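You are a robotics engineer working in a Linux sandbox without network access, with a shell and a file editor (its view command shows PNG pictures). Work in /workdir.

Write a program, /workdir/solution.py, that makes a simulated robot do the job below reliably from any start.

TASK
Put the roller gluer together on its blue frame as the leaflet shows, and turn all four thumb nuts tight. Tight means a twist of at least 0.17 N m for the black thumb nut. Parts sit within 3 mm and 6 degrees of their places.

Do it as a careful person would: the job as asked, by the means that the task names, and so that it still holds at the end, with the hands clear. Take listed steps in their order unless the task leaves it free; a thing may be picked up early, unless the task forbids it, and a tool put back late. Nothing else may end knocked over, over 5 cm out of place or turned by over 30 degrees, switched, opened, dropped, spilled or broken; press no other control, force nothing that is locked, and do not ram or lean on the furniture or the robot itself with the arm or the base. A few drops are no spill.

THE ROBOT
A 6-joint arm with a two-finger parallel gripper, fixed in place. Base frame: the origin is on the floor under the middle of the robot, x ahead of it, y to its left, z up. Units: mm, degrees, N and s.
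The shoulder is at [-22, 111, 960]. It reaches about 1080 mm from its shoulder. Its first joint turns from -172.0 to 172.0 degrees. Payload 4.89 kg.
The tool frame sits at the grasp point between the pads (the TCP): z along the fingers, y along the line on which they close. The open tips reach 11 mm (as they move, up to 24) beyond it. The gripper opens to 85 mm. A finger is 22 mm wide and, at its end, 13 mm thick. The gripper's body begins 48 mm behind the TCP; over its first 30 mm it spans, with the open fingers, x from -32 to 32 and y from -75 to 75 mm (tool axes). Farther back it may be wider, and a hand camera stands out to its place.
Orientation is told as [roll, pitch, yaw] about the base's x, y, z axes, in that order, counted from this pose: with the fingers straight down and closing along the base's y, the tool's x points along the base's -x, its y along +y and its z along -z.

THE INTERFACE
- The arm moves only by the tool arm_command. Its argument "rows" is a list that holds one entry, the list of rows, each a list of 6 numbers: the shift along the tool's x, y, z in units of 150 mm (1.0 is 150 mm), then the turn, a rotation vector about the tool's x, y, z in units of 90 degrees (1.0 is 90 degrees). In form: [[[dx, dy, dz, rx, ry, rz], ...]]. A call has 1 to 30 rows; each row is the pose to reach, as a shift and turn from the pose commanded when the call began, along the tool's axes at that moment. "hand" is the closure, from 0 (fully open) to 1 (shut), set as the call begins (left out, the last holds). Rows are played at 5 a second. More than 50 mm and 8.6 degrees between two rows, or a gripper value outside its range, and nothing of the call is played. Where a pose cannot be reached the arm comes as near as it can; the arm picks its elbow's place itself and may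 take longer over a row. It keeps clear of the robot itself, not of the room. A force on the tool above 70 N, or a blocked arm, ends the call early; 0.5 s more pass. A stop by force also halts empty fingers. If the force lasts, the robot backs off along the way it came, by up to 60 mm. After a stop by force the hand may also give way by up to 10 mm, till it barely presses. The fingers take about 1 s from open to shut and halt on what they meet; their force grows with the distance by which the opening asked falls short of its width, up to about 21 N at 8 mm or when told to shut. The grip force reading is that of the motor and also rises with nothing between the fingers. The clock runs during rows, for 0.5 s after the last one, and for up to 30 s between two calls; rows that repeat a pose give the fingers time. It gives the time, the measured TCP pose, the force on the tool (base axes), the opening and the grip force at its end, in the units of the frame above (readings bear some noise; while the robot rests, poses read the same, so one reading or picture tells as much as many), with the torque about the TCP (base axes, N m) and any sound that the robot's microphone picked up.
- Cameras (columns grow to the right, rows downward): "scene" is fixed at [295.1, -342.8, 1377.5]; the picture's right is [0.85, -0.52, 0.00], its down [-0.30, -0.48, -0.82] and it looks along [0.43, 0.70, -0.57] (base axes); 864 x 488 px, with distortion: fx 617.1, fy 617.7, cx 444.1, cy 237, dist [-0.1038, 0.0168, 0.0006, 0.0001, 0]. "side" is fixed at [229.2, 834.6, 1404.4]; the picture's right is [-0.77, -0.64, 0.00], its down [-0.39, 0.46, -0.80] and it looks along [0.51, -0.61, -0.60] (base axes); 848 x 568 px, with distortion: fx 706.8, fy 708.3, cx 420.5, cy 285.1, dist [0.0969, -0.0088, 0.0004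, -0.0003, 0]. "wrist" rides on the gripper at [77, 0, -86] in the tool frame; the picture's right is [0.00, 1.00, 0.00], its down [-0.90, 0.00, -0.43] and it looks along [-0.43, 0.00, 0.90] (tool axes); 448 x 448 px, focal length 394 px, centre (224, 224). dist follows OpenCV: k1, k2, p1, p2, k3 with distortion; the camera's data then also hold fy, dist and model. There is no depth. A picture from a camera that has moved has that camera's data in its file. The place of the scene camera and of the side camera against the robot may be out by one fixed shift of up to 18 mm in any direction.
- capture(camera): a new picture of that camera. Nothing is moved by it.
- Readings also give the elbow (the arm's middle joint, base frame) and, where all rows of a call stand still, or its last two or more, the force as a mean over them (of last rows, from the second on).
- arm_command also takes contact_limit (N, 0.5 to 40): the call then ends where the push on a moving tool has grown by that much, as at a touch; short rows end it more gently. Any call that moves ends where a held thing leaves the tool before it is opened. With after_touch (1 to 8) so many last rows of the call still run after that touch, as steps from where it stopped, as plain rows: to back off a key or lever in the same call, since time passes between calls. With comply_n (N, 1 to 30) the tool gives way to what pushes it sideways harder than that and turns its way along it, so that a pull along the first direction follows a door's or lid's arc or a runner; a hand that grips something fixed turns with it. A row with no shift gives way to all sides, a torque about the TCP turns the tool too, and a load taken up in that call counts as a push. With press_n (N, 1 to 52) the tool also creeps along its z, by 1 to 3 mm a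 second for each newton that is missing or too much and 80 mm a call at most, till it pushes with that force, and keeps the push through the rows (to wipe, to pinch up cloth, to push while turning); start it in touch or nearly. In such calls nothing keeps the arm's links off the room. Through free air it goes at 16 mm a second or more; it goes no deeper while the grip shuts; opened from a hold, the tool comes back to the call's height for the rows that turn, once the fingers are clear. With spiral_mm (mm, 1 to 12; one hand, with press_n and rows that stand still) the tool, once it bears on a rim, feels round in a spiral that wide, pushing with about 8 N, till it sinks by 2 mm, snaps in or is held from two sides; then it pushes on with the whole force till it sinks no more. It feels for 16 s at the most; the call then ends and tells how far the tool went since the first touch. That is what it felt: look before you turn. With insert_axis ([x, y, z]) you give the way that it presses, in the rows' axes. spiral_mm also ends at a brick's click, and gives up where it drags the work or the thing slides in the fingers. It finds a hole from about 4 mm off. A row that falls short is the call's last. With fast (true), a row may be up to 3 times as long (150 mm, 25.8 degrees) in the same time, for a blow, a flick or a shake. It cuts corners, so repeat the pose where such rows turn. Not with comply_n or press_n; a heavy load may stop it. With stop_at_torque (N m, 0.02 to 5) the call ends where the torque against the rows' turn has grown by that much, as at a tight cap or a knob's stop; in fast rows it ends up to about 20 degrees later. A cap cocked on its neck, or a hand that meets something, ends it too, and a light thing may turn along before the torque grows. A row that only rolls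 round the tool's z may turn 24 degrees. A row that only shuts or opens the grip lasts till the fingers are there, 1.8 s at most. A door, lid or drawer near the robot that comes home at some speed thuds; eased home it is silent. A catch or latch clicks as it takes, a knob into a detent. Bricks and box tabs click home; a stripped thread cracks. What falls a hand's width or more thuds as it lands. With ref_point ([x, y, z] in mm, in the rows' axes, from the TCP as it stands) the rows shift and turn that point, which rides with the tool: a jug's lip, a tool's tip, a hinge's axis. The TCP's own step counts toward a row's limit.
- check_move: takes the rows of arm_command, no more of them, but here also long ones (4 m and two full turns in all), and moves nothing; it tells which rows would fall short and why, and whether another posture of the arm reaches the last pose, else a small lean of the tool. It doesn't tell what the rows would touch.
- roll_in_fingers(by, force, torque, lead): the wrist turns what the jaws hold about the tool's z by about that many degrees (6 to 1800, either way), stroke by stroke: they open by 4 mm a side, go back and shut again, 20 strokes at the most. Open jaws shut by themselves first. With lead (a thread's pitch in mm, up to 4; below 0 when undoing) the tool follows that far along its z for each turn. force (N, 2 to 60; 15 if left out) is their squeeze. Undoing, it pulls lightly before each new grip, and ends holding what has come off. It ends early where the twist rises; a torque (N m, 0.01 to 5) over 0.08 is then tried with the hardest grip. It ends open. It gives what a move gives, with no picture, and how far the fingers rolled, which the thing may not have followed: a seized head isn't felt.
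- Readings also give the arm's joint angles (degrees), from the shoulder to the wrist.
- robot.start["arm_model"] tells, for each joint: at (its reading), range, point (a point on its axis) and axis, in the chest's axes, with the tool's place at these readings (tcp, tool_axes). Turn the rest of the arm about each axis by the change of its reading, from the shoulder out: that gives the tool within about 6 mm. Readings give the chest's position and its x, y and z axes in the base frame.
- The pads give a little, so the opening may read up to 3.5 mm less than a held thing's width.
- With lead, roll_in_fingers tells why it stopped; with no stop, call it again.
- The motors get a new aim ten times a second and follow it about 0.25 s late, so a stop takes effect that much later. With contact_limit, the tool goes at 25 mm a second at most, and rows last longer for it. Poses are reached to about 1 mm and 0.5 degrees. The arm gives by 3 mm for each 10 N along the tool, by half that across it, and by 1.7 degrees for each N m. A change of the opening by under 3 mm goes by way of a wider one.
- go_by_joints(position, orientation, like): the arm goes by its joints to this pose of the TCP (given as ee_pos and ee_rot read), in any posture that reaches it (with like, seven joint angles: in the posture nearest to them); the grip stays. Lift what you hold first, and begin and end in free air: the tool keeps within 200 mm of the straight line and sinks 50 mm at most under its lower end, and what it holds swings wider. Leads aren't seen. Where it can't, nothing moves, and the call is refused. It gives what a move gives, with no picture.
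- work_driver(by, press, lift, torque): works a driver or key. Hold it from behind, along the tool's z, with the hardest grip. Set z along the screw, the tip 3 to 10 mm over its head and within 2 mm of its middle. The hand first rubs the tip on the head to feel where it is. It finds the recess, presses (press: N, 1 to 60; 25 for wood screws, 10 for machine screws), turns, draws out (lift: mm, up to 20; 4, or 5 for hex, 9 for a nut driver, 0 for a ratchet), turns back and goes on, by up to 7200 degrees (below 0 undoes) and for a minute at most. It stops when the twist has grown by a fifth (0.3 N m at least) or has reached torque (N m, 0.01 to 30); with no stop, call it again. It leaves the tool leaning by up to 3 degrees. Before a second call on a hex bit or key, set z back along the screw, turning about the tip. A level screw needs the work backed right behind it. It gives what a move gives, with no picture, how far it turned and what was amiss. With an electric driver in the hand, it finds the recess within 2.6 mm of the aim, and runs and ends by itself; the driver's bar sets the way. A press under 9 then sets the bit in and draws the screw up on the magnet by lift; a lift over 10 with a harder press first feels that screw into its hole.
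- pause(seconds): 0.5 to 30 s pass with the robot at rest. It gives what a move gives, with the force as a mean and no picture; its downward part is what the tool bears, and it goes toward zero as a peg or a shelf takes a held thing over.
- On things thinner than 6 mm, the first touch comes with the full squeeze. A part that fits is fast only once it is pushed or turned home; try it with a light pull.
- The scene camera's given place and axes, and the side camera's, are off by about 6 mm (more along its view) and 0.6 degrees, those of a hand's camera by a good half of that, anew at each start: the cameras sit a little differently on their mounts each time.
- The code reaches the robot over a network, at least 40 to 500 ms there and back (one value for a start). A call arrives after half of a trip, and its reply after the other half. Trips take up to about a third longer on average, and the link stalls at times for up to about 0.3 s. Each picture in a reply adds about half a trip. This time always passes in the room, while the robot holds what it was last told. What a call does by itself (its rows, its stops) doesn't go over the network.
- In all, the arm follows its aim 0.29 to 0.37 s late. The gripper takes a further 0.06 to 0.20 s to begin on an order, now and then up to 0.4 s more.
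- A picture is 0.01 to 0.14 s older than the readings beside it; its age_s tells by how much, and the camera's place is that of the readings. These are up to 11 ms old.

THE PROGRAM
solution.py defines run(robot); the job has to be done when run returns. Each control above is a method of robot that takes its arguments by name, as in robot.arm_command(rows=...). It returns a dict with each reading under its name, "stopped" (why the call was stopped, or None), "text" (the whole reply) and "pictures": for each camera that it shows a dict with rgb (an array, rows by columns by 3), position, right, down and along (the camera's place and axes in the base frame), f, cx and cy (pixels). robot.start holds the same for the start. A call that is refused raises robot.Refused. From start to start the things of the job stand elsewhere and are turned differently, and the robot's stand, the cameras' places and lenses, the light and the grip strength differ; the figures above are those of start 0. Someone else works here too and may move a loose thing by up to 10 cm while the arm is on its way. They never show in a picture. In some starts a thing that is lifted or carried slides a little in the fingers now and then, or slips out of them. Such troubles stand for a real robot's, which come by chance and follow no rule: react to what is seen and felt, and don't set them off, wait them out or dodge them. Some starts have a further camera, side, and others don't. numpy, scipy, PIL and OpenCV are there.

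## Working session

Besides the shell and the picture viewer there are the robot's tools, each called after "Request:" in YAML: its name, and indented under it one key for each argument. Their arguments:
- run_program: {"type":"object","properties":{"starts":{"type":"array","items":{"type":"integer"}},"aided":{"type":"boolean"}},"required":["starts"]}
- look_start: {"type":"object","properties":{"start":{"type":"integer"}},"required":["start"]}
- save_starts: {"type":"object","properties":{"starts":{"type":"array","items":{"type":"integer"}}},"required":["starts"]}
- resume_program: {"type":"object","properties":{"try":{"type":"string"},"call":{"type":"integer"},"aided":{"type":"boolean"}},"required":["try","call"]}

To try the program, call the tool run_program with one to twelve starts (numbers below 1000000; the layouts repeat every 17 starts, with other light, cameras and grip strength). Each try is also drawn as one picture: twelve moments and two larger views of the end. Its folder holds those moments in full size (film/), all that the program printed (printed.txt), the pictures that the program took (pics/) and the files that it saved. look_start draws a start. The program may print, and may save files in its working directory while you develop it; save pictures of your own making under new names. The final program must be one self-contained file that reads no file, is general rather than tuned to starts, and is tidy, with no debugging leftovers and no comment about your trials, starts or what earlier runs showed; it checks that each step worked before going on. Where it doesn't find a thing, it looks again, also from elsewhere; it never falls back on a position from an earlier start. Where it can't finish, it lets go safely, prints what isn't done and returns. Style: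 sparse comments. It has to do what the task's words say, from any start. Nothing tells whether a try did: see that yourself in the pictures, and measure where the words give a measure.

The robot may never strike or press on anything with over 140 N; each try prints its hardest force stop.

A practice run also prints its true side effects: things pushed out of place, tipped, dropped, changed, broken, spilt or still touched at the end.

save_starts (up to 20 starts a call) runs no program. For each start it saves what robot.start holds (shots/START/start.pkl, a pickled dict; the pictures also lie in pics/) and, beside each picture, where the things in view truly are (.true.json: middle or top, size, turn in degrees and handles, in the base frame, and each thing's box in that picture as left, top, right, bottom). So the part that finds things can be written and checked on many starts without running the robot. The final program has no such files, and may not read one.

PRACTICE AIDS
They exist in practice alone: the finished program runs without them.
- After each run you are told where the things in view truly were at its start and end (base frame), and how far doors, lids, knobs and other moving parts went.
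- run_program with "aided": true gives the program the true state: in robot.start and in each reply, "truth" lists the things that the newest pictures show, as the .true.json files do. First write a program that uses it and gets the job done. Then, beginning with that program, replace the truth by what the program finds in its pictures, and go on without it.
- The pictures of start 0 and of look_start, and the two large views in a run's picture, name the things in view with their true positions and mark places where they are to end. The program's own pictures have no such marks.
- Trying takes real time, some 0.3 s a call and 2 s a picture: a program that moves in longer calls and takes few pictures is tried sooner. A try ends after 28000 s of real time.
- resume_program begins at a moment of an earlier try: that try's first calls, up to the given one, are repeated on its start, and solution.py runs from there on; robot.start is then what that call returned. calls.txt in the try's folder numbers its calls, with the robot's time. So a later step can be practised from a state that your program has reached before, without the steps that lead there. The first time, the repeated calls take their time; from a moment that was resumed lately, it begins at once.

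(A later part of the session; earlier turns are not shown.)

```bash
cd /workdir && cat src/c_arm.py src/e_world.py
```

```text
# ---------------------------------------------------------------- the arm

UPPER_ARM, FOREARM, SIDE_OFFSET, WRIST_LINK, HAND_LENGTH = 425.0, 392.0, 134.0, 100.0, 242.0
TIGHTENING_TORQUE, ENOUGH_TORQUE, THREAD_PITCH = 0.25, 0.195, 1.0


def closure(width):
    return float(np.clip(1 - width / 85, 0, 1))


class Arm:
    """Poses are told in the working axes, into which origin takes the base frame."""

    def __init__(self, robot):
        self.robot, start = robot, robot.start
        self.origin, self.mount, self.offsets, self.view = flat(0, 0, -BENCH), GIVEN_MOUNT.copy(), [], None
        first_joint = np.array(start["arm_model"]["point"][0]) @ np.array(start["chest axes"])
        self.shoulder = apply(self.origin, start["chest position"] + first_joint)
        self.note(start)

    def note(self, reply):
        R = Rotation.from_euler("xyz", reply["ee_rot"], degrees=True).as_matrix() @ DOWN
        self.reading = pose(reply["ee_pos"], R)
        self.width, self.force = reply["grip_width"], self.origin[:3, :3] @ reply["contact_force"]
        self.stopped, self.text = reply.get("stopped"), reply["text"]

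    @property
    def tool(self):
        return self.origin @ shifted(self.reading, np.median(self.offsets, 0) if self.offsets else 0)

    @property
    def downward(self):
        return [float(v) for v in -self.tool[2, :3]]

    def rebase(self, F):
        self.origin, self.shoulder = inv(F) @ self.origin, apply(inv(F), self.shoulder)

    def look(self):
        view = View(self.robot.capture(camera="wrist")["pictures"]["wrist"], self.origin, self.mount, self.width)
        self.offsets.append((inv(self.origin) @ view.tool - self.reading)[:3, 3])
        self.view = view
        return view

    def would_show(self, T, points, others):
        view = copy.copy(self.view)
        view.tool = T
        return view.shows(points, others, border=12).mean()

    def links(self, p, z):
        """For a TCP and tool axis: the arm plane's normal, the last link's direction, and the forearm's end."""
        wrist = p - HAND_LENGTH * z - self.shoulder
        bearing = math.atan2(wrist[1], wrist[0]) - math.asin(SIDE_OFFSET / max(norm(wrist[:2]), SIDE_OFFSET))
        side = np.array([-math.sin(bearing), math.cos(bearing), 0])
        out = unit(cross(z, side))
        return side, out, wrist - WRIST_LINK * out - SIDE_OFFSET * side

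    def roll(self, T):
        out = self.links(T[:3, 3], T[:3, 2])[1]
        return math.degrees(math.atan2(T[:3, 0] @ cross(out, T[:3, 2]), -T[:3, 0] @ out))

    def rolled(self, p, z, roll):
        out = self.links(p, z)[1]
        x = turn(z, roll) @ -out
        return pose(p, np.column_stack([x, cross(z, x), z]))

    def slack(self, T):
        return UPPER_ARM + FOREARM - norm(self.links(T[:3, 3], T[:3, 2])[2])

    def reaches(self, T, spare=1.5):
        side, _, end = self.links(T[:3, 3], T[:3, 2])
        return (norm(end) < UPPER_ARM + FOREARM - spare and end @ cross(side, Z) > 170
                and T[2, 2] < -0.3 and abs(self.roll(T)) < 165)

    def within_reach(self, T):
        return shifted(T, 1.15 * max(1.5 - self.slack(T), 0) * unit((self.shoulder - T[:3, 3]) * (1, 1, 0)))

    def bones(self, T):
        """Points along the middle of the forearm and wrist."""
        side, out, end = self.links(T[:3, 3], T[:3, 2])
        length = min(norm(end), UPPER_ARM + FOREARM)
        ahead = (UPPER_ARM ** 2 - FOREARM ** 2 + length ** 2) / (2 * length)
        elbow = unit(end) * ahead + cross(unit(end), side) * math.sqrt(max(UPPER_ARM ** 2 - ahead ** 2, 0))
        knee = end + SIDE_OFFSET * side
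        return self.shoulder + np.concatenate([np.linspace(elbow, end, 13)[5:-1], np.linspace(end - 25 * side, knee, 6),
                                               np.linspace(knee - 10 * out, knee + WRIST_LINK * out, 4)])

    def line(self, A, B, step, swing=7.0):
        """Poses from A to B on a straight line, rolling the way that the last joint allows."""
        r0, r1 = self.roll(A), self.roll(B)
        if gap(A, B)[1] < 3:
            r1 = r0 + (r1 - r0 + 180) % 360 - 180
        n = max(1, math.ceil(max(norm(B[:3, 3] - A[:3, 3]) / step, gap(A, B)[1] / swing, abs(r1 - r0) / swing)))
        while True:
            poses = [self.rolled(A[:3, 3] + (B - A)[:3, 3] * t, unit(A[:3, 2] + (B - A)[:3, 2] * t), r0 + (r1 - r0) * t)
                     for t in np.arange(1, n + 1) / n]
            if all(gap(a, b)[1] < 8.2 for a, b in zip([A] + poses, poses)) or n > 150:
                return poses
            n += 1 + n // 5

    def play(self, poses, **options):
        """Runs through the poses; False if something ended that early."""
        origin = self.tool
        for i in range(0, len(poses), 30):
            steps = [inv(origin) @ T for T in poses[i:i + 30]]
            rows = [[float(v) for v in np.r_[D[:3, 3] / 150, rotvec(D[:3, :3]) / 90]] for D in steps]
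            self.note(self.robot.arm_command(rows=[rows], **options))
            if self.stopped or "out of reach" in self.text:
                return False
            origin = poses[i + len(rows) - 1]
        return True

    def rows(self, path, step):
        """Poses about this far apart along a path."""
        rows, last, before = [], self.tool, self.tool
        for corner in path:
            for T in self.line(before, corner, step / 3, 2.7):
                if gap(last, T)[0] > step or gap(last, T)[1] > 8:
                    rows, last = rows + [before], before
                before = T
            before = corner
        return rows + path[-1:]

    def move(self, T, step=30.0, rest=1, **options):
        return self.play(self.line(self.tool, T, step) + [T] * rest, **options)

    def twist(self, degrees):
        """Screws a nut down; True once it is tight."""
        self.note(self.robot.roll_in_fingers(by=degrees, torque=TIGHTENING_TORQUE, lead=THREAD_PITCH))
        slipped = re.search(r"at about ([\d.]+) N m", self.text)
        return "rose to the torque" in self.text or bool(slipped) and float(slipped[1]) > ENOUGH_TORQUE

    def feel(self, press, radius):
        """Presses straight down and circles until what is held sinks in."""
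        still = [[0.0] * 6] * 2
        self.note(self.robot.arm_command(rows=[still], press_n=press, spiral_mm=radius, insert_axis=self.downward))

    def grip(self, width):
        self.play([self.tool] * 2, hand=closure(width))


# ---------------------------------------------------------------- the bench, in the frame's axes

ON_BENCH = leeway((3, 3, 0), (0, 0, 5))
MAP_CORNER, MAP_SIZE, COARSE = np.array([-520, -340]), np.array([1000, 840]), 4


def lookup(grid, p, cell=1):
    i = np.clip(np.rint((p[..., :2] - MAP_CORNER) / cell).astype(int), 0, MAP_SIZE // cell - 1)
    return grid[i[..., 0], i[..., 1]]


def grown(grid, by):
    return cv2.dilate(grid, cv2.getStructuringElement(cv2.MORPH_ELLIPSE, (2 * by + 1, 2 * by + 1)))


def levelled(kind, T):
    """The same pose of a round part, spun on its axis so that its y is level."""
    if kind.spin is None or abs(T[2, :3] @ kind.spin) > 0.999:
        return T
    axis = T[:3, :3] @ kind.spin
    y = unit(np.cross(Z, axis))
    axes = [axis, y, np.cross(axis, y)] if kind.spin is X else [np.cross(y, axis), y, axis]
    return pose(T[:3, 3], np.column_stack(axes))


def rested(kind, T):
    """The pose made level if the part lies nearly flat on the bench."""
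    if kind.spin is not X:
        up = np.eye(3)[np.abs(T[2, :3]).argmax()] * np.sign(T[2, :3])
        flat_pose = kind.resting(turn(unit(cross(T[:3, :3] @ up, Z)), angle(T[:3, :3] @ up, Z)) @ T[:3, :3], *T[:2, 3])
        if gap(T, flat_pose)[0] < 3 and gap(T, flat_pose)[1] < 8:
            T = flat_pose
    return levelled(kind, T)


def apart(a, b):
    return b.shape.distance(apply(inv(b.T) @ a.T, a.shape.skin)).min()


def possible(kind, T, others):
    """Whether a part could lie there, neither sunk nor floating; a roller may lie on a part not yet found."""
    near = [other for other in others if norm((other.T - T)[:3, 3]) < other.shape.radius + kind.shape.radius + 5]
    clearance = min([apply(T, kind.shape.skin)[:, 2].min()] + [apart(Thing(kind.shape, T), other) for other in near])
    return -3.5 < clearance < (22 if kind.spin is X else 4)


class Sighting:
    """A pose of a part fitted to views, and how well it fits."""

    def __init__(self, kind, T, views, spread, others, reaches=(4, 3, 2, 1.5)):
        views = [view for view in views if view.shows(apply(T, kind.shape.skin[::7]), others).mean() > 0.15]
        self.T, self.colour, self.edges, self.evidence, self.share, self.ground = T, 0, 0, -1e9, 0, 0
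        if not views:
            return
        T, found, count = refine(kind.shape, T, views, spread, others, reaches)
        self.T, self.edges, self.evidence = T, found / max(count, 20), 2 * found - count
        stencils = [Stencil(view, kind.shape, T, others) for view in views]
        self.colour, self.share = colour_score(stencils, T[None])[0], max(s.share for s in stencils)
        self.ground = np.concatenate([s.ground(T, others) for s in stencils] + [[0]]).mean()

    @property
    def merit(self):
        return self.colour + self.edges + min(self.ground, 0.6) / 2

    @property
    def sound(self):
        return self.colour > 0.35 and self.edges > 0.55 and self.merit > 1.5 or self.colour > 0.1 and self.edges > 0.88

    @property
    def plausible(self):
        """Good enough for a part that is expected there."""
        return self.sound or self.colour > 0.15 and self.edges > 0.7


def right_way_round(kind, seen, axes, views, others):
    """The sighting, or that of the part turned over about one of these axes, whichever the edges bear out."""
    flips = [R for R in (turn(axis, 180) for axis in axes) if not any(np.allclose(R, S) for S in kind.same)]
    rivals = [Sighting(kind, seen.T @ pose(R=R), views, leeway((2, 2, 1), 1), others) for R in flips]
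    rivals = [rival for rival in rivals if rival.colour > seen.colour - 0.1]
    return max([seen] + rivals, key=lambda s: s.evidence + 15 * (s.T[2, 2] > 0.9))


class Bench:
    def __init__(self):
        self.things, self.doubtful = [Thing(FRAME, np.eye(4))], []
        axes = [np.arange(a, a + n, COARSE) for a, n in zip(MAP_CORNER, MAP_SIZE)]
        self.cells = np.stack(np.meshgrid(*axes, [0], indexing="ij"), -1)[:, :, 0].astype(float)
        self.bare, self.covered, self.foreign = np.zeros((3, *self.cells.shape[:2]), bool)

    def others(self, *things):
        return [thing for thing in self.things if thing not in things]

    def loose(self, kind=None):
        return [thing for thing in self.things if thing.kind and not thing.fitted and kind in (None, thing.kind)]

    def missing(self):
        return [kind for kind in KINDS for _ in range(kind.count - sum(thing.kind is kind for thing in self.things))]

    def lose(self, thing):
        self.things.remove(thing)
        self.doubtful.append(thing)

    def pinned(self, thing):
        """Whether another loose part lies over this one."""
        above = cv2.erode(self.heights([other for other in self.loose() if other is not thing], False), np.ones((3, 3)))
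        p = apply(thing.T, thing.shape.skin)
        return (lookup(above, p) - p[:, 2]).max() > 8

    def chart(self, view):
        """Notes where the view shows bare bench, and where something that is not known."""
        cells = self.cells.reshape(-1, 3)
        shown = np.flatnonzero(view.shows(cells, self.things))
        u, v = np.rint(view.project(cells[shown])).astype(int).T
        bare = view.likeness[0, v, u] > 0.5
        self.bare.flat[shown[bare]] = self.covered.flat[shown[~bare]] = True

    def within(self, p):
        """Whether a place is on the known bench, and not on something that stood there before the work began."""
        away = np.linalg.norm((self.cells - p)[..., :2], axis=2)
        return self.bare[away < 70].any() and self.foreign[away < 12].sum() < 12

    def unknown(self):
        """Coarse heights for what is not modelled: low clutter, and the leaflets that lean back behind the work."""
        clutter = cv2.morphologyEx((self.covered & ~self.bare).astype(np.uint8), cv2.MORPH_OPEN, np.ones((3, 3)))
        behind = self.cells[..., 1]
        bare = cv2.morphologyEx(self.bare.astype(np.uint8), cv2.MORPH_OPEN, np.ones((3, 3))) > 0
        foot = ndimage.grey_closing(np.where(bare, behind, -1e3).max(1), 21)
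        known = (foot > 200) & ((behind > foot[:, None]) & (clutter > 0)).any(1)
        usual = np.median(foot[known]) if known.any() else 1e3
        foot = np.where(known, foot, np.maximum(foot, usual))
        return np.maximum(18 * clutter, np.clip(1.8 * (behind - foot[:, None]), 0, 290)).astype(np.float32)

    def heights(self, things, unknown=True):
        grid = np.repeat(np.repeat(self.unknown(), COARSE, 0), COARSE, 1) if unknown else np.zeros(MAP_SIZE, np.float32)
        for thing in things:
            lo, patch = thing.relief()
            i, j = lo - MAP_CORNER
            if min(i, j) >= 0:
                window = grid[i:i + patch.shape[0], j:j + patch.shape[1]]
                np.maximum(window, patch[:window.shape[0], :window.shape[1]], out=window)
        return grid

    def floors(self, kind, place, view):
        """The heights of the known surfaces on which a part seen in this direction could be lying."""
        middle = kind.resting(np.eye(3), 0, 0)[2, 3]
        z = np.arange(140.0, 2, -1)
        below = lookup(self.heights(self.things, False), view.at_height(view.project(place), z[:, None] + middle))
        found = z[np.abs(below - z) <= 0.5]
        return [*found[np.diff(found, prepend=999) < -8][:2], 0]

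    def guesses(self, kind, place, view, others, tumbled):
        """Rough poses of a part seen in this direction, a few for each way that it could lie, with their scores."""
        found, floors = [], self.floors(kind, place, view) if tumbled else [0]
        for rest, floor in itertools.product(kind.rests if tumbled else kind.rests[:1], floors):
            upright = abs(rest[2, 2]) > 0.9
            yaws = range(0, 360 if kind is GLUE_ROLLER or not upright else 1 if kind.spin is Z else 180, 15)
            poses = [kind.resting(turn(Z, yaw) @ rest, 0, 0) for yaw in yaws]
            middle = view.at_height(view.project(place), poses[0][2, 3] + floor)
            found += scan(kind.shape, view, [pose(middle, T[:3, :3]) for T in poses], 0.6 * kind.radius, others)[:4]
        return sorted(found, key=lambda guess: -guess[0])

    def identify(self, kind, guesses, views, tumbled):
        """The best fit that can be had from these guesses; a part is taken to lie flat unless it is clearly askew."""
        shape, others, (top, T) = kind.shape, self.things, guesses[0]
        points = apply(T, shape.skin[::7])
        views = sorted(views, key=lambda v: norm(v.eye - T[:3, 3]) / (0.01 + v.shows(points, others).mean() ** 2))[:3]
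        level, askew = [], []
        for score, T in guesses[:14]:
            if score < 0.6 * top or not tumbled and any(s.merit > 1.95 for s in level + askew):
                break
            level.append(Sighting(kind, search(shape, T, views, ON_BENCH, others, 1)[0], views, ON_BENCH, others))
            if tumbled or kind.spin is X:
                ray = np.r_[unit(views[0].eye - T[:3, 3]) * 12, 0, 0, 0]
                spread = np.column_stack([leeway(3, (0, 10, 6) if kind.spin is X else 12, T[:3, :3]), ray])
                T = search(shape, nudged(T, ray), views, spread, others, 4)[0]
                askew.append(Sighting(kind, T, views, spread / 2, others))

        def worth(seen):
            return seen.merit + 0.15 * (seen in level and kind.spin is not X) + possible(kind, seen.T, others)

        axes = (X, Y, Z) if tumbled else (Z,) if kind in (FEED, GLUE_ROLLER) else ()
        return right_way_round(kind, max(level + askew, key=worth), axes, views, others)

    def find(self, kind, views, tumbled):
        """Yields sightings of parts of this kind that are not yet known, the likeliest first."""
        def new(p, view):
            alike = [t for t in self.things[1:] if any(s.paint == kind.paint for s in t.shape.solids)]
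            return view.shows(p + [(0, 0, 0), (5, 0, 0), (-5, 0, 0), (0, 5, 0), (0, -5, 0)], alike).mean() > 0.5

        height, leads = kind.resting(np.eye(3), 0, 0)[2, 3], []
        spots = [(contrast, p, view) for view in (views[-1:] if tumbled else views)
                 for contrast, p in blobs(view, kind.paint, kind.radius, height) if not tumbled or self.within(p)]
        spots.sort(key=lambda spot: -spot[0])
        for contrast, p, view in spots:
            if len(leads) == 12 or contrast <= 0.25 * spots[0][0]:
                break
            if sum(norm(p - q) < 20 for _, q, _ in leads) < 2 and new(p, view):
                leads.append((self.guesses(kind, p, view, self.things, tumbled), p, view))
        for guesses, p, view in sorted(leads, key=lambda lead: -lead[0][0][0])[:2 * kind.count + 3]:
            if guesses[0][0] > 0.2 and new(p, view):
                seen = self.identify(kind, guesses, views, tumbled)
                if seen.sound and seen.ground > 0.35 and possible(kind, seen.T, self.things):
                    yield seen

    def find_cradle(self, views):
        guesses = [scan(CRADLE, view, [flat(p[0], p[1], 0, yaw) for yaw in range(0, 180, 15)], 24, self.things)[0]
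                   for view in views for contrast, p in blobs(view, "wood", 60, 20)
                   if contrast > 0.15 and norm(p) < 320]
        guesses, fits = sorted(guesses, key=lambda guess: -guess[0])[:2], []
        for (_, guess), yaw in itertools.product(guesses, (0, 90)):
            T, score = search(CRADLE, guess @ flat(0, 0, 0, yaw), views, leeway((8, 8, 0), (0, 0, 5)), self.things)
            T, found, count = refine(CRADLE, T, views, ON_BENCH, self.things, (8, 6, 4, 3, 2, 1.5))
            if score > 0.3:
                fits.append((found / max(count, 1), T))
        if fits:
            self.things.append(Thing(CRADLE, max(fits, key=lambda fit: fit[0])[1]))

    def find_in_place(self, step, view):
        """Adds the step's part if it has dropped into its place, or hangs on the way there."""
        kind = step.kind
        if kind in self.missing():
            seen = max((Sighting(kind, step.goal @ flat(0, 0, height), [view], leeway((1.5, 1.5, 3), 2), self.things)
                        for height in np.arange(0, step.entry + 3, 4)), key=lambda s: s.merit)
            if seen.sound and possible(kind, seen.T, self.things):
                self.things.append(Thing(kind.shape, levelled(kind, seen.T), kind))

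    def stock(self, views, tumbled=False):
        """Adds the parts that the views show, up to the number in the kit; tumbled ones may lie any way up."""
        for kind in KINDS:
            missing, found = self.missing().count(kind), []
            for seen in self.find(kind, views, tumbled) if missing else ():
                found.append((seen.merit, Thing(kind.shape, rested(kind, seen.T), kind)))
                self.things.append(found[-1][1])
                if sum(merit > 1.9 for merit, _ in found) >= missing:
                    break
            for _, thing in sorted(found, key=lambda item: -item[0])[missing:]:
                self.things.remove(thing)

    def follow(self, thing, views, free=False):
        """Fits a known part anew to these views; False if they do not show it there."""
        kind, others = thing.kind, self.others(thing)
        free = free or kind.spin is X or abs(apply(thing.T, thing.shape.skin)[:, 2].min()) > 0.01
        spread = leeway(2, 2) if free else ON_BENCH
        seen = Sighting(kind, thing.T, views, spread, others)
        if not seen.sound or seen.merit < 1.8:
            rival = Sighting(kind, search(thing.shape, thing.T, views, 2 * spread, others)[0], views, spread, others)
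            seen = max(seen, rival, key=lambda s: s.merit)
        if seen.plausible:
            thing.T = rested(kind, seen.T)
        return seen.plausible
```

```bash
cd /workdir && cat src/f_plan.py
```

```text
# ---------------------------------------------------------------- planning

# A grasp is the tool's pose in the part's axes: G as it comes, H once the jaws have pulled the part square.
Grasp = collections.namedtuple("Grasp", "cost G H width span")
Plan = collections.namedtuple("Plan", "cost G H width opening direct")
Seat = collections.namedtuple("Seat", "cost place above")
REGRASP, RELEASE, TALLEST_PART, DRAG = 40, 4, 42, 40
GRIP_DEPTHS, GRIP_OFFSETS = (3, 5, 6.5, 8, 9.5, 11, 14, 18, 24), (0, -4, 4, -8, 8, -14, 14, -22, 22, -32, 32)
ARM_RADIUS = 54
UNDERSIDE = np.array([(x, y, -math.sqrt(ARM_RADIUS ** 2 - x * x - y * y))
                      for x in range(-48, 49, 8) for y in range(-48, 49, 8) if math.hypot(x, y) < ARM_RADIUS - 3])


def tilt(T):
    return np.degrees(np.arccos(np.clip(-T[..., 2, 2], -1, 1)))


def raised(T, by):
    return shifted(T, by * Z)


def square_grasps(middle, closing, width, half, pitch):
    """Grasps on one pair of faces, each with the patch that it touches; a broad hold near the middle is cheapest."""
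    patch = np.stack(np.meshgrid(*(np.linspace(-h, h, 1 + int(2 * h)) for h in half)), -1).reshape(-1, 3)
    for degrees in range(0, 360, pitch):
        z = turn(closing, degrees) @ (-Z if closing is not Z else X)
        x = cross(closing, z)
        across, along = patch @ x, patch @ z
        for depth, aside in itertools.product(GRIP_DEPTHS, GRIP_OFFSETS):
            tip = along.min() + depth
            touch = (np.abs(across - aside) < 9.5) & (along < tip - 0.9)
            if not touch.any() or tip > along.max() + 14:
                continue
            bite, breadth = tip - along[touch].min(), max(np.ptp(across[touch]), np.ptp(along[touch]))
            cost = 0.4 * abs(aside) + 0.1 * abs(depth - 12)
            cost += 0.2 * max(11 - bite, 0) ** 2 + 0.4 * max(9 - breadth, 0) ** 2
            G = pose(middle + aside * x + (tip - tip_reach(width)) * z, np.column_stack([x, closing, z]))
            if breadth > 3:
                yield Grasp(cost, G, G, width, width), patch[touch] + middle, degrees


def skewed(grasp, touched):
    """Ways to come at a grasp askew, for what is too far off to be taken squarely."""
    cost, H, _, width, _ = grasp
    hub = touched.mean(0)
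    if width < 6:
        hub[2] = touched[:, 2].max()
        outward = H[:3, 1] * np.sign(H[:3, 1] @ hub)
        for a in (20, 25, 30, 35):
            R = turn(cross(Z, outward), a)
            G = shifted(pose(R=R) @ shifted(H, -hub), hub + 9 * R @ outward)
            yield Grasp(cost + 15 + a / 2, G, raised(H, -9 * math.tan(math.radians(a))), width, 21)
    elif width < 50 and -0.75 < H[2, 2] < -0.45:
        for a in (-30, -15, 15, 30):
            G = shifted(flat(0, 0, 0, a) @ shifted(H, -hub), hub)
            yield Grasp(cost + 15 + abs(a), G, H, width, width + 0.6 * abs(a))


@functools.lru_cache(None)
def grasps(kind):
    """All grasps on a kind of part, as columns."""
    found, flip = [], flat(0, 0, 0, 180)
    spins = [np.eye(4)] if kind.spin is None else [pose(R=turn(kind.spin, a)) for a in range(-90, 90, 15)]
    for rank, (middle, closing, width, half) in enumerate(kind.grips):
        pitch = 360 if closing is kind.spin else 10 if kind.spin is X or width < 6 else 5
        for grasp, touched, degrees in square_grasps(middle, closing, width, half, pitch):
            options, skewable = ([grasp], degrees % 15 == 0) if width >= 6 else ([], grasp.G[2, 2] < -0.8)
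            if skewable and kind.spin is None and np.ptp(touched, axis=0).max() > 9:
                options += skewed(grasp, touched)
            found += [g._replace(cost=g.cost + 6 * min(rank, 2), G=S @ g.G @ F, H=S @ g.H @ F)
                      for g in options for S in spins for F in (np.eye(4), flip)]
    return Grasp(*(np.array(column) for column in zip(*found)))


@functools.lru_cache(None)
def equals(kind):
    """The turns that leave the part looking the same."""
    spins = [np.eye(3)] if kind.spin is None else [turn(kind.spin, a) for a in range(0, 360, 15)]
    return np.array([pose(R=S @ R) for R in kind.same for S in spins])


def hand_corners(T, width):
    """The outer corners of the pads, the camera and the links, for one pose of the tool or for many."""
    x, y, z, p = np.moveaxis(T[..., :3, :], -1, 0)
    width = np.asarray(width)[..., None]
    corners = [(11 * i, j * (width / 2 + 7), tip_reach(width)) for i in (-1, 1) for j in (-1, 1)]
    corners += [(96, 0, -81), (-53, 0, -84), (0, 75, -62), (0, -75, -62)]
    return np.array([p + a * x + b * y + c * z for a, b, c in corners])


def stances(kind, G, width):
    """The ways to stand a part on the bench, and what each costs if it is held so; upright is cheapest."""
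    turns = np.array([rest @ half @ S[:3, :3] for rest in kind.rests for S in equals(kind)
                      for half in (np.eye(3), turn(Z, 180))[:1 + (abs(rest[2, 2]) < 0.9)]])
    up = turns[:, 2].T
    wrong = np.array([min(angle(R[2], S[2, :3]) for S in equals(kind)) for R in turns])
    lean = np.degrees(np.arccos(np.clip(-G[..., :3, 2] @ up, -1, 1)))
    drop = np.maximum((kind.shape.skin @ up).min(0) - (hand_corners(G, width) @ up).min(0) + 1, 0)
    return turns, np.where(lean < 63, wrong + 0.3 * lean + 30 * np.abs(G[..., :3, 1] @ up) + drop ** 2, np.inf)


@functools.lru_cache(None)
def prospects(kind):
    """For each grasp, the tool's least lean over the part's place, and the cost of standing it on the bench instead."""
    _, _, G, width, _ = grasps(kind)
    batches = np.array_split(np.arange(len(G)), len(G) // 1000 + 1)
    lean = [tilt(equals(kind)[::1 if kind.spin is not Z else 24, None] @ G[i]).min(0) for i in batches]
    return np.concatenate(lean), np.concatenate([stances(kind, G[i], width[i])[1].min(1) for i in batches])


def steepest(kind):
    return 8 if kind is NUT else 32


class Space:
    """Room for the arm among these things. Plans keep a margin that a hold, once taken, may use up."""

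    def __init__(self, arm, bench, things, lenient=False):
        heights = bench.heights(things)
        self.arm, self.bench, self.give = arm, bench, 2.2 * lenient
        self.snug, self.easy = grown(heights, 1 if lenient else 2), grown(heights, 6)

    def room(self):
        """For each coarse cell, how far the free bench reaches round it."""
        return COARSE * ndimage.distance_transform_edt(self.bench.bare & (self.easy[::COARSE, ::COARSE] == 0))

    def overlap(self, grid, T, points):
        p = apply(T, points)
        return (lookup(grid, p) - p[:, 2]).max()

    def arm_overlap(self, T):
        p = self.arm.bones(T)[:, None] + UNDERSIDE
        return (lookup(self.easy, p) - p[..., 2]).max()

    def cost(self, T, width, opening):
        """What it costs to hold something this wide at T and to open that far there; inf where there is no room."""
        hand = hand_shape(round(opening)).skin + (0, 0, tip_reach(width) - tip_reach(opening))
        if not self.arm.reaches(T) or self.overlap(self.snug, T, hand) > self.give - 1.2:
            return np.inf
        arm_overlap = self.arm_overlap(T)
        if arm_overlap > 2 * self.give:
            return np.inf
        tight = 4 * (self.overlap(self.easy, T, hand) > -1.2) + max(arm_overlap + 15, 0)
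        return tight + max(30 - self.arm.slack(T), 0) / 4 + (self.arm.roll(T) / 110) ** 2

    def seat(self, step, G, width):
        """How best to put in a part that is held so: the part's pose, and how far above that it has to be let go."""
        places = step.goal @ equals(step.kind)
        best, opening = None, min(width + RELEASE, 85)
        for lean, place in sorted(zip(tilt(places @ G), places), key=lambda item: item[0]):
            if lean > steepest(step.kind) + self.give or best and best.cost < 0.6 * lean:
                break
            T = place @ G
            above = max(self.overlap(self.snug, T, hand_shape(round(opening)).skin) + 2, 0) if step.slide else 0
            if above <= step.slide + self.give and self.arm.slack(raised(T, step.entry + HOVER)) > 3:
                cost = 0.6 * lean + 0.2 * above + self.cost(raised(T, above), width, opening)
                if cost < (best.cost if best else np.inf):
                    best = Seat(cost, place, above)
        return best

    def pick(self, thing, step=None, site=None):
        """The best way to take hold of a thing, for this step at this site, or else just to move it."""
        kind = thing.kind
        flaws, G, H, widths, spans = grasps(kind)
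        lean, stand = prospects(kind)
        tools = thing.T @ G
        costs = flaws + 0.25 * tilt(tools) + 20 * np.abs(tools[:, 2, 1])
        for T in thing.shunned:
            alike = (np.abs(tools[:, :3, 1] @ T[:3, 1]) > 0.95) & (tools[:, :3, 2] @ T[:3, 2] > 0.97)
            costs = costs + 20 * alike * np.exp(-(((tools - T)[:, :3, 3] / (25, 25, 6)) ** 2).sum(1))
        aside = stand + REGRASP * bool(step)
        direct = (lean < steepest(kind)) & bool(step)
        least = costs + np.where(direct, np.minimum(0.6 * lean + 2 * flaws, aside), aside)
        corners = hand_corners(tools, spans)
        free = (tilt(tools) < 63) & np.isfinite(least) & (lookup(self.snug, corners) < corners[..., 2] - 1).all(0)
        best = None
        for i in sorted(np.flatnonzero(free), key=least.item):
            bound = best.cost - 1 if best else np.inf
            if least[i] >= bound:
                break
            openings = np.minimum(spans[i] + np.array([13, 7]), 85)
            room, opening = min((self.cost(tools[i], spans[i], w) + 3 * k, w) for k, w in enumerate(openings))
            if least[i] + room < bound:
                seat = direct[i] and site.seat(step, H[i], widths[i])
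                cost = costs[i] + room + min(seat.cost + 2 * flaws[i] if seat else np.inf, aside[i])
                if cost < bound:
                    best = Plan(cost, G[i], H[i], widths[i], opening, cost < costs[i] + room + aside[i])
        return best

    def drag(self, thing):
        """The shut hand's pose with a fingertip behind a part, or else on it, and the way to draw it into the open."""
        hand, body, middle = hand_shape(1).skin, apply(thing.T, thing.shape.skin), thing.T[:3, 3]
        top, room, options = body[body[:, 2] > body[:, 2].max() - 1], self.room(), []
        for bearing in range(0, 360, 15):
            way = turn(Z, bearing) @ X
            path = body + np.arange(5, DRAG + 6, 5)[:, None, None] * way
            if (lookup(self.snug, path) > path[..., 2] + 1.5).mean(1).max() > 0.05:
                continue
            clear = min(lookup(room, middle + DRAG * way, COARSE), 35)
            rear = top[np.linalg.norm((top - middle + 30 * way)[:, :2], axis=1).argmin()]
            for aside, lean, roll in itertools.product((0, 20, -20, 45, -45), (10, 25, 40, 52), range(0, 360, 45)):
                R = turn(Z, bearing + aside) @ turn(Y, lean) @ turn(Z, roll) @ DOWN
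                points = hand @ R.T
                tip = points[points[:, 2] < points[:, 2].min() + 0.5].mean(0)
                cost = 0.1 * abs(lean - 25) + 0.1 * abs(aside) + 0.05 * (roll % 90) - 0.3 * clear
                options += [(cost, pose(rear - tip - 3 * way - 2 * Z, R), way),
                            (cost + 20, pose(rear - tip + 2.5 * way, R), way)]
        for _, T, way in sorted(options, key=lambda option: option[0]):
            if all(self.cost(shifted(T, d * way - Z), 1, 1) < 15 for d in range(0, DRAG + 1, 5)):
                return T, way
        return None

    def route(self, A, B, points):
        """The way from A to B as three stretches: straight up, across over what stands between, and straight down."""
        roomy = np.maximum(grown(self.easy, 6), TALLEST_PART)
        across = [A] + self.arm.line(A, B, 12)
        z = [T[2, 3] + max(self.overlap(roomy, T, points) + 10, self.arm_overlap(T), 0) for T in across]
        z = ndimage.maximum_filter1d(z, 3, mode="nearest") if len(z) > 3 else np.full(len(z), max(z))
        z = np.minimum(np.maximum.accumulate(z), np.maximum.accumulate(z[::-1])[::-1])
        across = [raised(T, height - T[2, 3]) for T, height in zip(across, z)]
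        stretches = self.arm.line(A, across[0], 10), across, self.arm.line(across[-1], B, 10)
        return [[self.arm.within_reach(T) for T in stretch] for stretch in stretches]
```

```bash
cd /workdir && sed -n 1,290p src/g_job.py
```

```text
# ---------------------------------------------------------------- the job

SURVEY = ((200, -30), (200, 170), (0, 190), (-210, 190), (-210, -30))


class Unfinished(Exception):
    pass


class Upset(Exception):
    """A move ended early, or what was held is gone."""


def seated(step, T, within):
    shift, swing = min((gap(T, place) for place in step.goal @ equals(step.kind)), key=lambda g: g[1])
    if step.kind.spin is not None:
        swing = min(angle(T[:3, :3] @ step.kind.spin, S[:3, :3] @ step.kind.spin) for S in equals(step.kind))
    return shift < within and swing < 5.5


class Job:
    def __init__(self, robot):
        self.robot, self.arm, self.bench = robot, Arm(robot), Bench()
        self.held, self.hold, self.grip_width, self.done = None, None, 0, []

    # -- moving and looking

    def space(self, *without):
        return Space(self.arm, self.bench, self.bench.others(self.held, *without), lenient=bool(self.held))

    def site(self, *added):
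        return Space(self.arm, self.bench, self.bench.others(*self.bench.loose()) + list(added))

    def check(self, went_through=True):
        if not went_through or self.held and self.arm.width < self.grip_width - 2.5:
            raise Upset

    def travel(self, T, opening=None):
        """Goes to T over whatever stands between; the slow last stretch lets the arm settle there."""
        arm, near = self.arm, self.arm.within_reach(raised(T, 14))
        points = [hand_shape(round(width)).skin for width in {arm.width, opening or arm.width}]
        points += [apply(self.hold, self.held.shape.skin)] if self.held else []
        up, across, down = self.space().route(arm.tool, near, np.vstack(points))
        if gap(arm.tool, up[-1])[0] > 3:
            self.check(arm.play(arm.rows(up, 20)))
        hand = {} if opening is None else {"hand": closure(opening)}
        self.check(arm.play(arm.rows(across + down, 30 if self.held else 42) + arm.line(near, T, 3) + [T], **hand))

    def look(self):
        view = self.arm.look()
        if not self.held:
            self.bench.chart(view)
        return view

    def viewpoint(self, target, distance, roll=0, lean=-18):
        """A pose from which the hand's camera looks at the target, leaning outward as far as the reach asks."""
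        arm, target = self.arm, np.array(target, float)
        side = cross(unit((target - arm.shoulder) * (1, 1, 0)), Z)
        for outward in range(0, 64, 4):
            T = arm.rolled(raised(pose(target), 200)[:3, 3], -Z, roll) @ pose(R=turn(Y, -lean))
            T = pose(target, turn(side, outward) @ T[:3, :3])
            camera = T @ arm.mount
            T = shifted(T, target - distance * camera[:3, 2] - camera[:3, 3])
            if arm.reaches(T, 12):
                break
        return arm.within_reach(T)

    def glance(self, *aim):
        """A view from high up, for as long as the bench is not known."""
        arm = self.arm
        if not arm.move(self.viewpoint(*aim), 40, rest=2):
            arm.move(arm.within_reach(raised(arm.tool, 30)), 10, rest=2)
        return arm.look()

    def view_of(self, target, distance, roll=0, lean=-18):
        T, space = self.viewpoint(target, distance, roll, lean), self.space()
        overlap = max(space.overlap(space.easy, T, hand_shape(85).skin), space.arm_overlap(T))
        self.travel(raised(T, max(overlap + 15, 0)), 85)
        return self.look()

    def second_view(self, thing, first):
        """A view of the thing from a side that tells its depth in the first."""
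        p, points, others = thing.T[:3, 3], apply(thing.T, thing.shape.skin[::5]), self.bench.others(thing)

        def merit(option):
            T = self.viewpoint(p, 230, *option)
            parallax = angle((T @ self.arm.mount)[:3, 3] - p, first.eye - p)
            return self.arm.would_show(T, points, others) + min(parallax, 22) / 40 - gap(T, self.arm.tool)[1] / 1000

        return self.view_of(p, 230, *max(itertools.product((0, 90, -90, 160), (-20, 5)), key=merit))

    # -- finding the frame and the parts

    def frame_guesses(self, view):
        found = []
        for _, p in sorted(blobs(view, "blue", 75, 30), key=lambda blob: -blob[0])[:4]:
            if 300 < norm((p - self.arm.shoulder)[:2]) < 1000:
                poses = [flat(p[0], p[1], 0, yaw) @ flat(0, 25, 0) for yaw in range(0, 360, 15)]
                found.append(scan(FRAME, view, poses, 24)[0])
        return sorted(found, key=lambda guess: -guess[0])

    def find_frame(self):
        arm, pictures = self.arm, self.robot.start["pictures"]
        guesses = [guess for camera in ("scene", "side") if camera in pictures
                   for guess in self.frame_guesses(View(pictures[camera], arm.origin))]
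        guesses.sort(key=lambda guess: -guess[0])
        places = [apply(T, (0, -30, 30)) for score, T in guesses[:3] if score > 0.2]
        places += [arm.shoulder * (1, 1, 0) + turn(Z, a) @ (650, 0, 30) for a in (0, 25, -25, 50, -50, 75, -75)]
        for place in places:
            view = self.glance(place, 360, 0, -15)
            for score, F in self.frame_guesses(view)[:1]:
                if score > 0.4 and (views := self.measure_frame(F, view)):
                    return views
        raise Unfinished("the blue frame was not found")

    def measure_frame(self, F, first):
        """Looks at the frame from all sides, corrects the camera's mount, and takes up the frame's axes."""
        arm, views = self.arm, [first]
        for roll, lean, distance in ((0, 5, 250), (95, 10, 270), (160, -15, 300), (-95, 10, 270)):
            views.append(self.glance(apply(F, (0, -25, 55)), distance, roll, lean))
        F = search(FRAME, F, views, leeway((5, 5, 3), (0, 0, 4)))[0]
        F, support = calibrate(arm.mount, F, views, (8, 6, 4, 3, 2))
        if support < 0.55:
            arm.mount[:] = GIVEN_MOUNT
            return None
        views += [self.glance(apply(F, (x, y, 0)), 370) for x, y in SURVEY]
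        F = calibrate(arm.mount, F, views, (4, 3, 2, 2, 1.5, 1.5))[0]
        arm.rebase(F)
        for view in views:
            view.tool = inv(F) @ view.tool
        return views

    def survey(self):
        bench, views = self.bench, self.find_frame()
        bench.find_cradle(views)
        bench.stock(views)
        for view in views:
            bench.chart(view)
        for x, y in ((0, -40), *SURVEY):
            bench.stock(views)
            if not bench.missing():
                break
            with contextlib.suppress(Upset):
                views = views[-9:] + [self.view_of((x, y, 0), 340, 90)]
        bench.foreign = bench.unknown() > 0

    def review(self, view, *known):
        """Forgets the loose parts that are no longer where the view should show them."""
        for thing in self.bench.loose():
            if thing not in (self.held, *known):
                stencil = Stencil(view, thing.shape, thing.T, self.bench.others(thing))
                amiss = stencil.share > 0.7 and stencil.score(thing.T[None])[0] < 0.3
                if amiss and not self.bench.follow(thing, [view]):
                    self.bench.lose(thing)

    def confirm(self, thing, first):
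        """Keeps a part that one view has shown only if another shows it too; both tell which way up it is."""
        bench, kind, others = self.bench, thing.kind, self.bench.others(thing)
        views = [first, self.second_view(thing, first)]
        if bench.follow(thing, views, free=True):
            seen = Sighting(kind, thing.T, views, leeway((2, 2, 1), 1), others)
            thing.T = rested(kind, right_way_round(kind, seen, (X, Y, Z), views, others).T)
            if bench.follow(thing, views[1:], free=True):
                return
        bench.things.remove(thing)

    def seek(self, step):
        """Looks again where something was amiss, and then all over the bench for what was lost or is needed now."""
        bench, views = self.bench, []
        doubtful = [(*thing.T[:2, 3], 0) for thing in bench.doubtful]
        places = doubtful + [(0, -40, 40)] + [(x, y, 0) for x, y in SURVEY]
        for n, (roll, place) in enumerate(itertools.product((0, 90, -90), places)):
            wanted = {thing.kind for thing in bench.doubtful} | (set() if bench.loose(step.kind) else {step.kind})
            if n >= len(doubtful) and not wanted & {*bench.missing()}:
                break
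            views = views[-3:] + [self.view_of(place, 340, roll)]
            self.review(views[-1])
            known = list(bench.things)
            bench.find_in_place(step, views[-1])
            bench.stock(views, tumbled=True)
            for thing in bench.others(*known):
                self.confirm(thing, views[-1])
        bench.doubtful = []

    # -- taking and laying down

    def take(self, thing, plan, *purpose):
        """Picks the thing up; returns the plan by which it is held, or None."""
        arm, bench = self.arm, self.bench
        if (plan.cost > 40 or thing.shunned) and self.draw_out(thing):
            return None
        for _ in range(4):
            above = arm.within_reach(raised(thing.T @ plan.G, 70))
            self.travel(above, plan.opening)
            count, view = len(bench.things), self.look()
            if not bench.follow(thing, [view]):
                bench.lose(thing)
            self.review(view, thing)
            if len(bench.things) < count:
                return None
            T = thing.T @ plan.G
            if self.space().cost(T, plan.width, plan.opening) == np.inf:
                plan = self.space().pick(thing, *purpose)
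                if not plan:
                    return None
            elif max(gap(above, arm.within_reach(raised(T, 70)))) < 3:
                break
        T = thing.T @ plan.G
        arrived = self.close_in(T)
        if arrived:
            arm.grip(0)
        if not arrived or not 0.85 * plan.width - 4 < arm.width < plan.width + 3:
            thing.shunned.append(T)
            bench.doubtful.append(thing)
            if arrived:
                arm.grip(plan.opening)
            return None
        hold = inv(arm.tool) @ T @ inv(plan.H)
        self.held, self.grip_width, thing.shunned = thing, arm.width, []
        self.hold = shifted(hold, (inv(plan.H) - hold)[1, 3] * Y)
        return plan

    def close_in(self, T):
        """Lowers the open hand to T; False if it touches something or does not get there."""
        arm = self.arm
        rows = arm.rows([arm.within_reach(raised(T, height)) for height in (55, 30)] + [raised(T, 9)], 8)
        for _ in range(3):
            if not arm.play(rows + arm.line(rows[-1] if rows else arm.tool, T, 3) + [T], contact_limit=6):
                return False
            if not 1.6 < gap(arm.tool, T)[0] < 4.5:
                break
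            rows = []
        return gap(arm.tool, T)[0] < 2.5

    def release(self, opening):
        thing, self.held = self.held, None
        thing.T = levelled(thing.kind, self.arm.tool @ self.hold)
        self.arm.grip(opening)
        return thing

    def parking_spots(self, space, R):
        """Poses on the bare bench in which the held part, turned by R, can be let go; the roomiest first."""
        arm, cells, kind, G = self.arm, self.bench.cells, self.held.kind, inv(self.hold)
        room, opening, options = space.room(), min(self.grip_width + 12, 85), []
        far = np.maximum(np.linalg.norm((cells - arm.shoulder)[..., :2], axis=2) - 850, 0)
        merit = np.minimum(room, kind.radius + 35) - 0.3 * far - 0.02 * np.linalg.norm(cells - arm.tool[:3, 3], axis=2)
        drop = max(-apply(kind.resting(R, 0, 0) @ G, hand_shape(round(self.grip_width)).skin)[:, 2].min(), 0)
        for _ in range(30):
            i = np.unravel_index(merit.argmax(), merit.shape)
            for yaw in range(0, 360, 20):
                T = kind.resting(turn(Z, yaw) @ R, *cells[i][:2])
                clear = lookup(room, apply(T, kind.shape.skin), COARSE).min()
                cost = space.cost(raised(T, drop) @ G, self.grip_width, opening) if clear > 0 else np.inf
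                if cost < np.inf:
                    options.append((cost - 0.3 * min(clear, 25) - 0.2 * merit[i], T, drop))
            merit[np.linalg.norm(cells - cells[i], axis=2) < 25] = -1e3
        return sorted(options, key=lambda option: option[0])

    def parking(self):
        """Where to put the held part down so that it can be taken again with ease."""
        kind, site = self.held.kind, self.site()
        goals = [Thing(step.kind.shape, step.goal) for step in STEPS]
        space = Space(self.arm, self.bench, self.bench.others(self.held) + goals, lenient=True)
        step = next(step for step in STEPS if step.kind is kind)
        turns, costs = stances(kind, inv(self.hold), self.grip_width)
        for k in np.unique(costs.round(), return_index=True)[1][:3]:
            options = []
            for cost, T, drop in self.parking_spots(space, turns[k])[:6]:
                again = space.pick(Thing(kind.shape, levelled(kind, T), kind), step, site)
                options.append((cost + (again.cost if again else 1e3), raised(T, drop)))
            if options:
                return min(options, key=lambda option: option[0])[1]
        raise Unfinished(f"no room to lay down the {kind.name}")

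    def touch_down(self, depth):
        T = self.parking() @ inv(self.hold)
        self.travel(raised(T, 15))
        self.arm.move(raised(T, -depth), 2, contact_limit=3)
        self.check()

    def lay_down(self):
        self.touch_down(8)
        thing = self.release(self.grip_width + 12)
        thing.T = rested(thing.kind, raised(thing.T, -apply(thing.T, thing.shape.skin)[:, 2].min()))
        thing.moves += 1

    def set_aside(self, thing, seen=()):
        plan = self.space().pick(thing)
```

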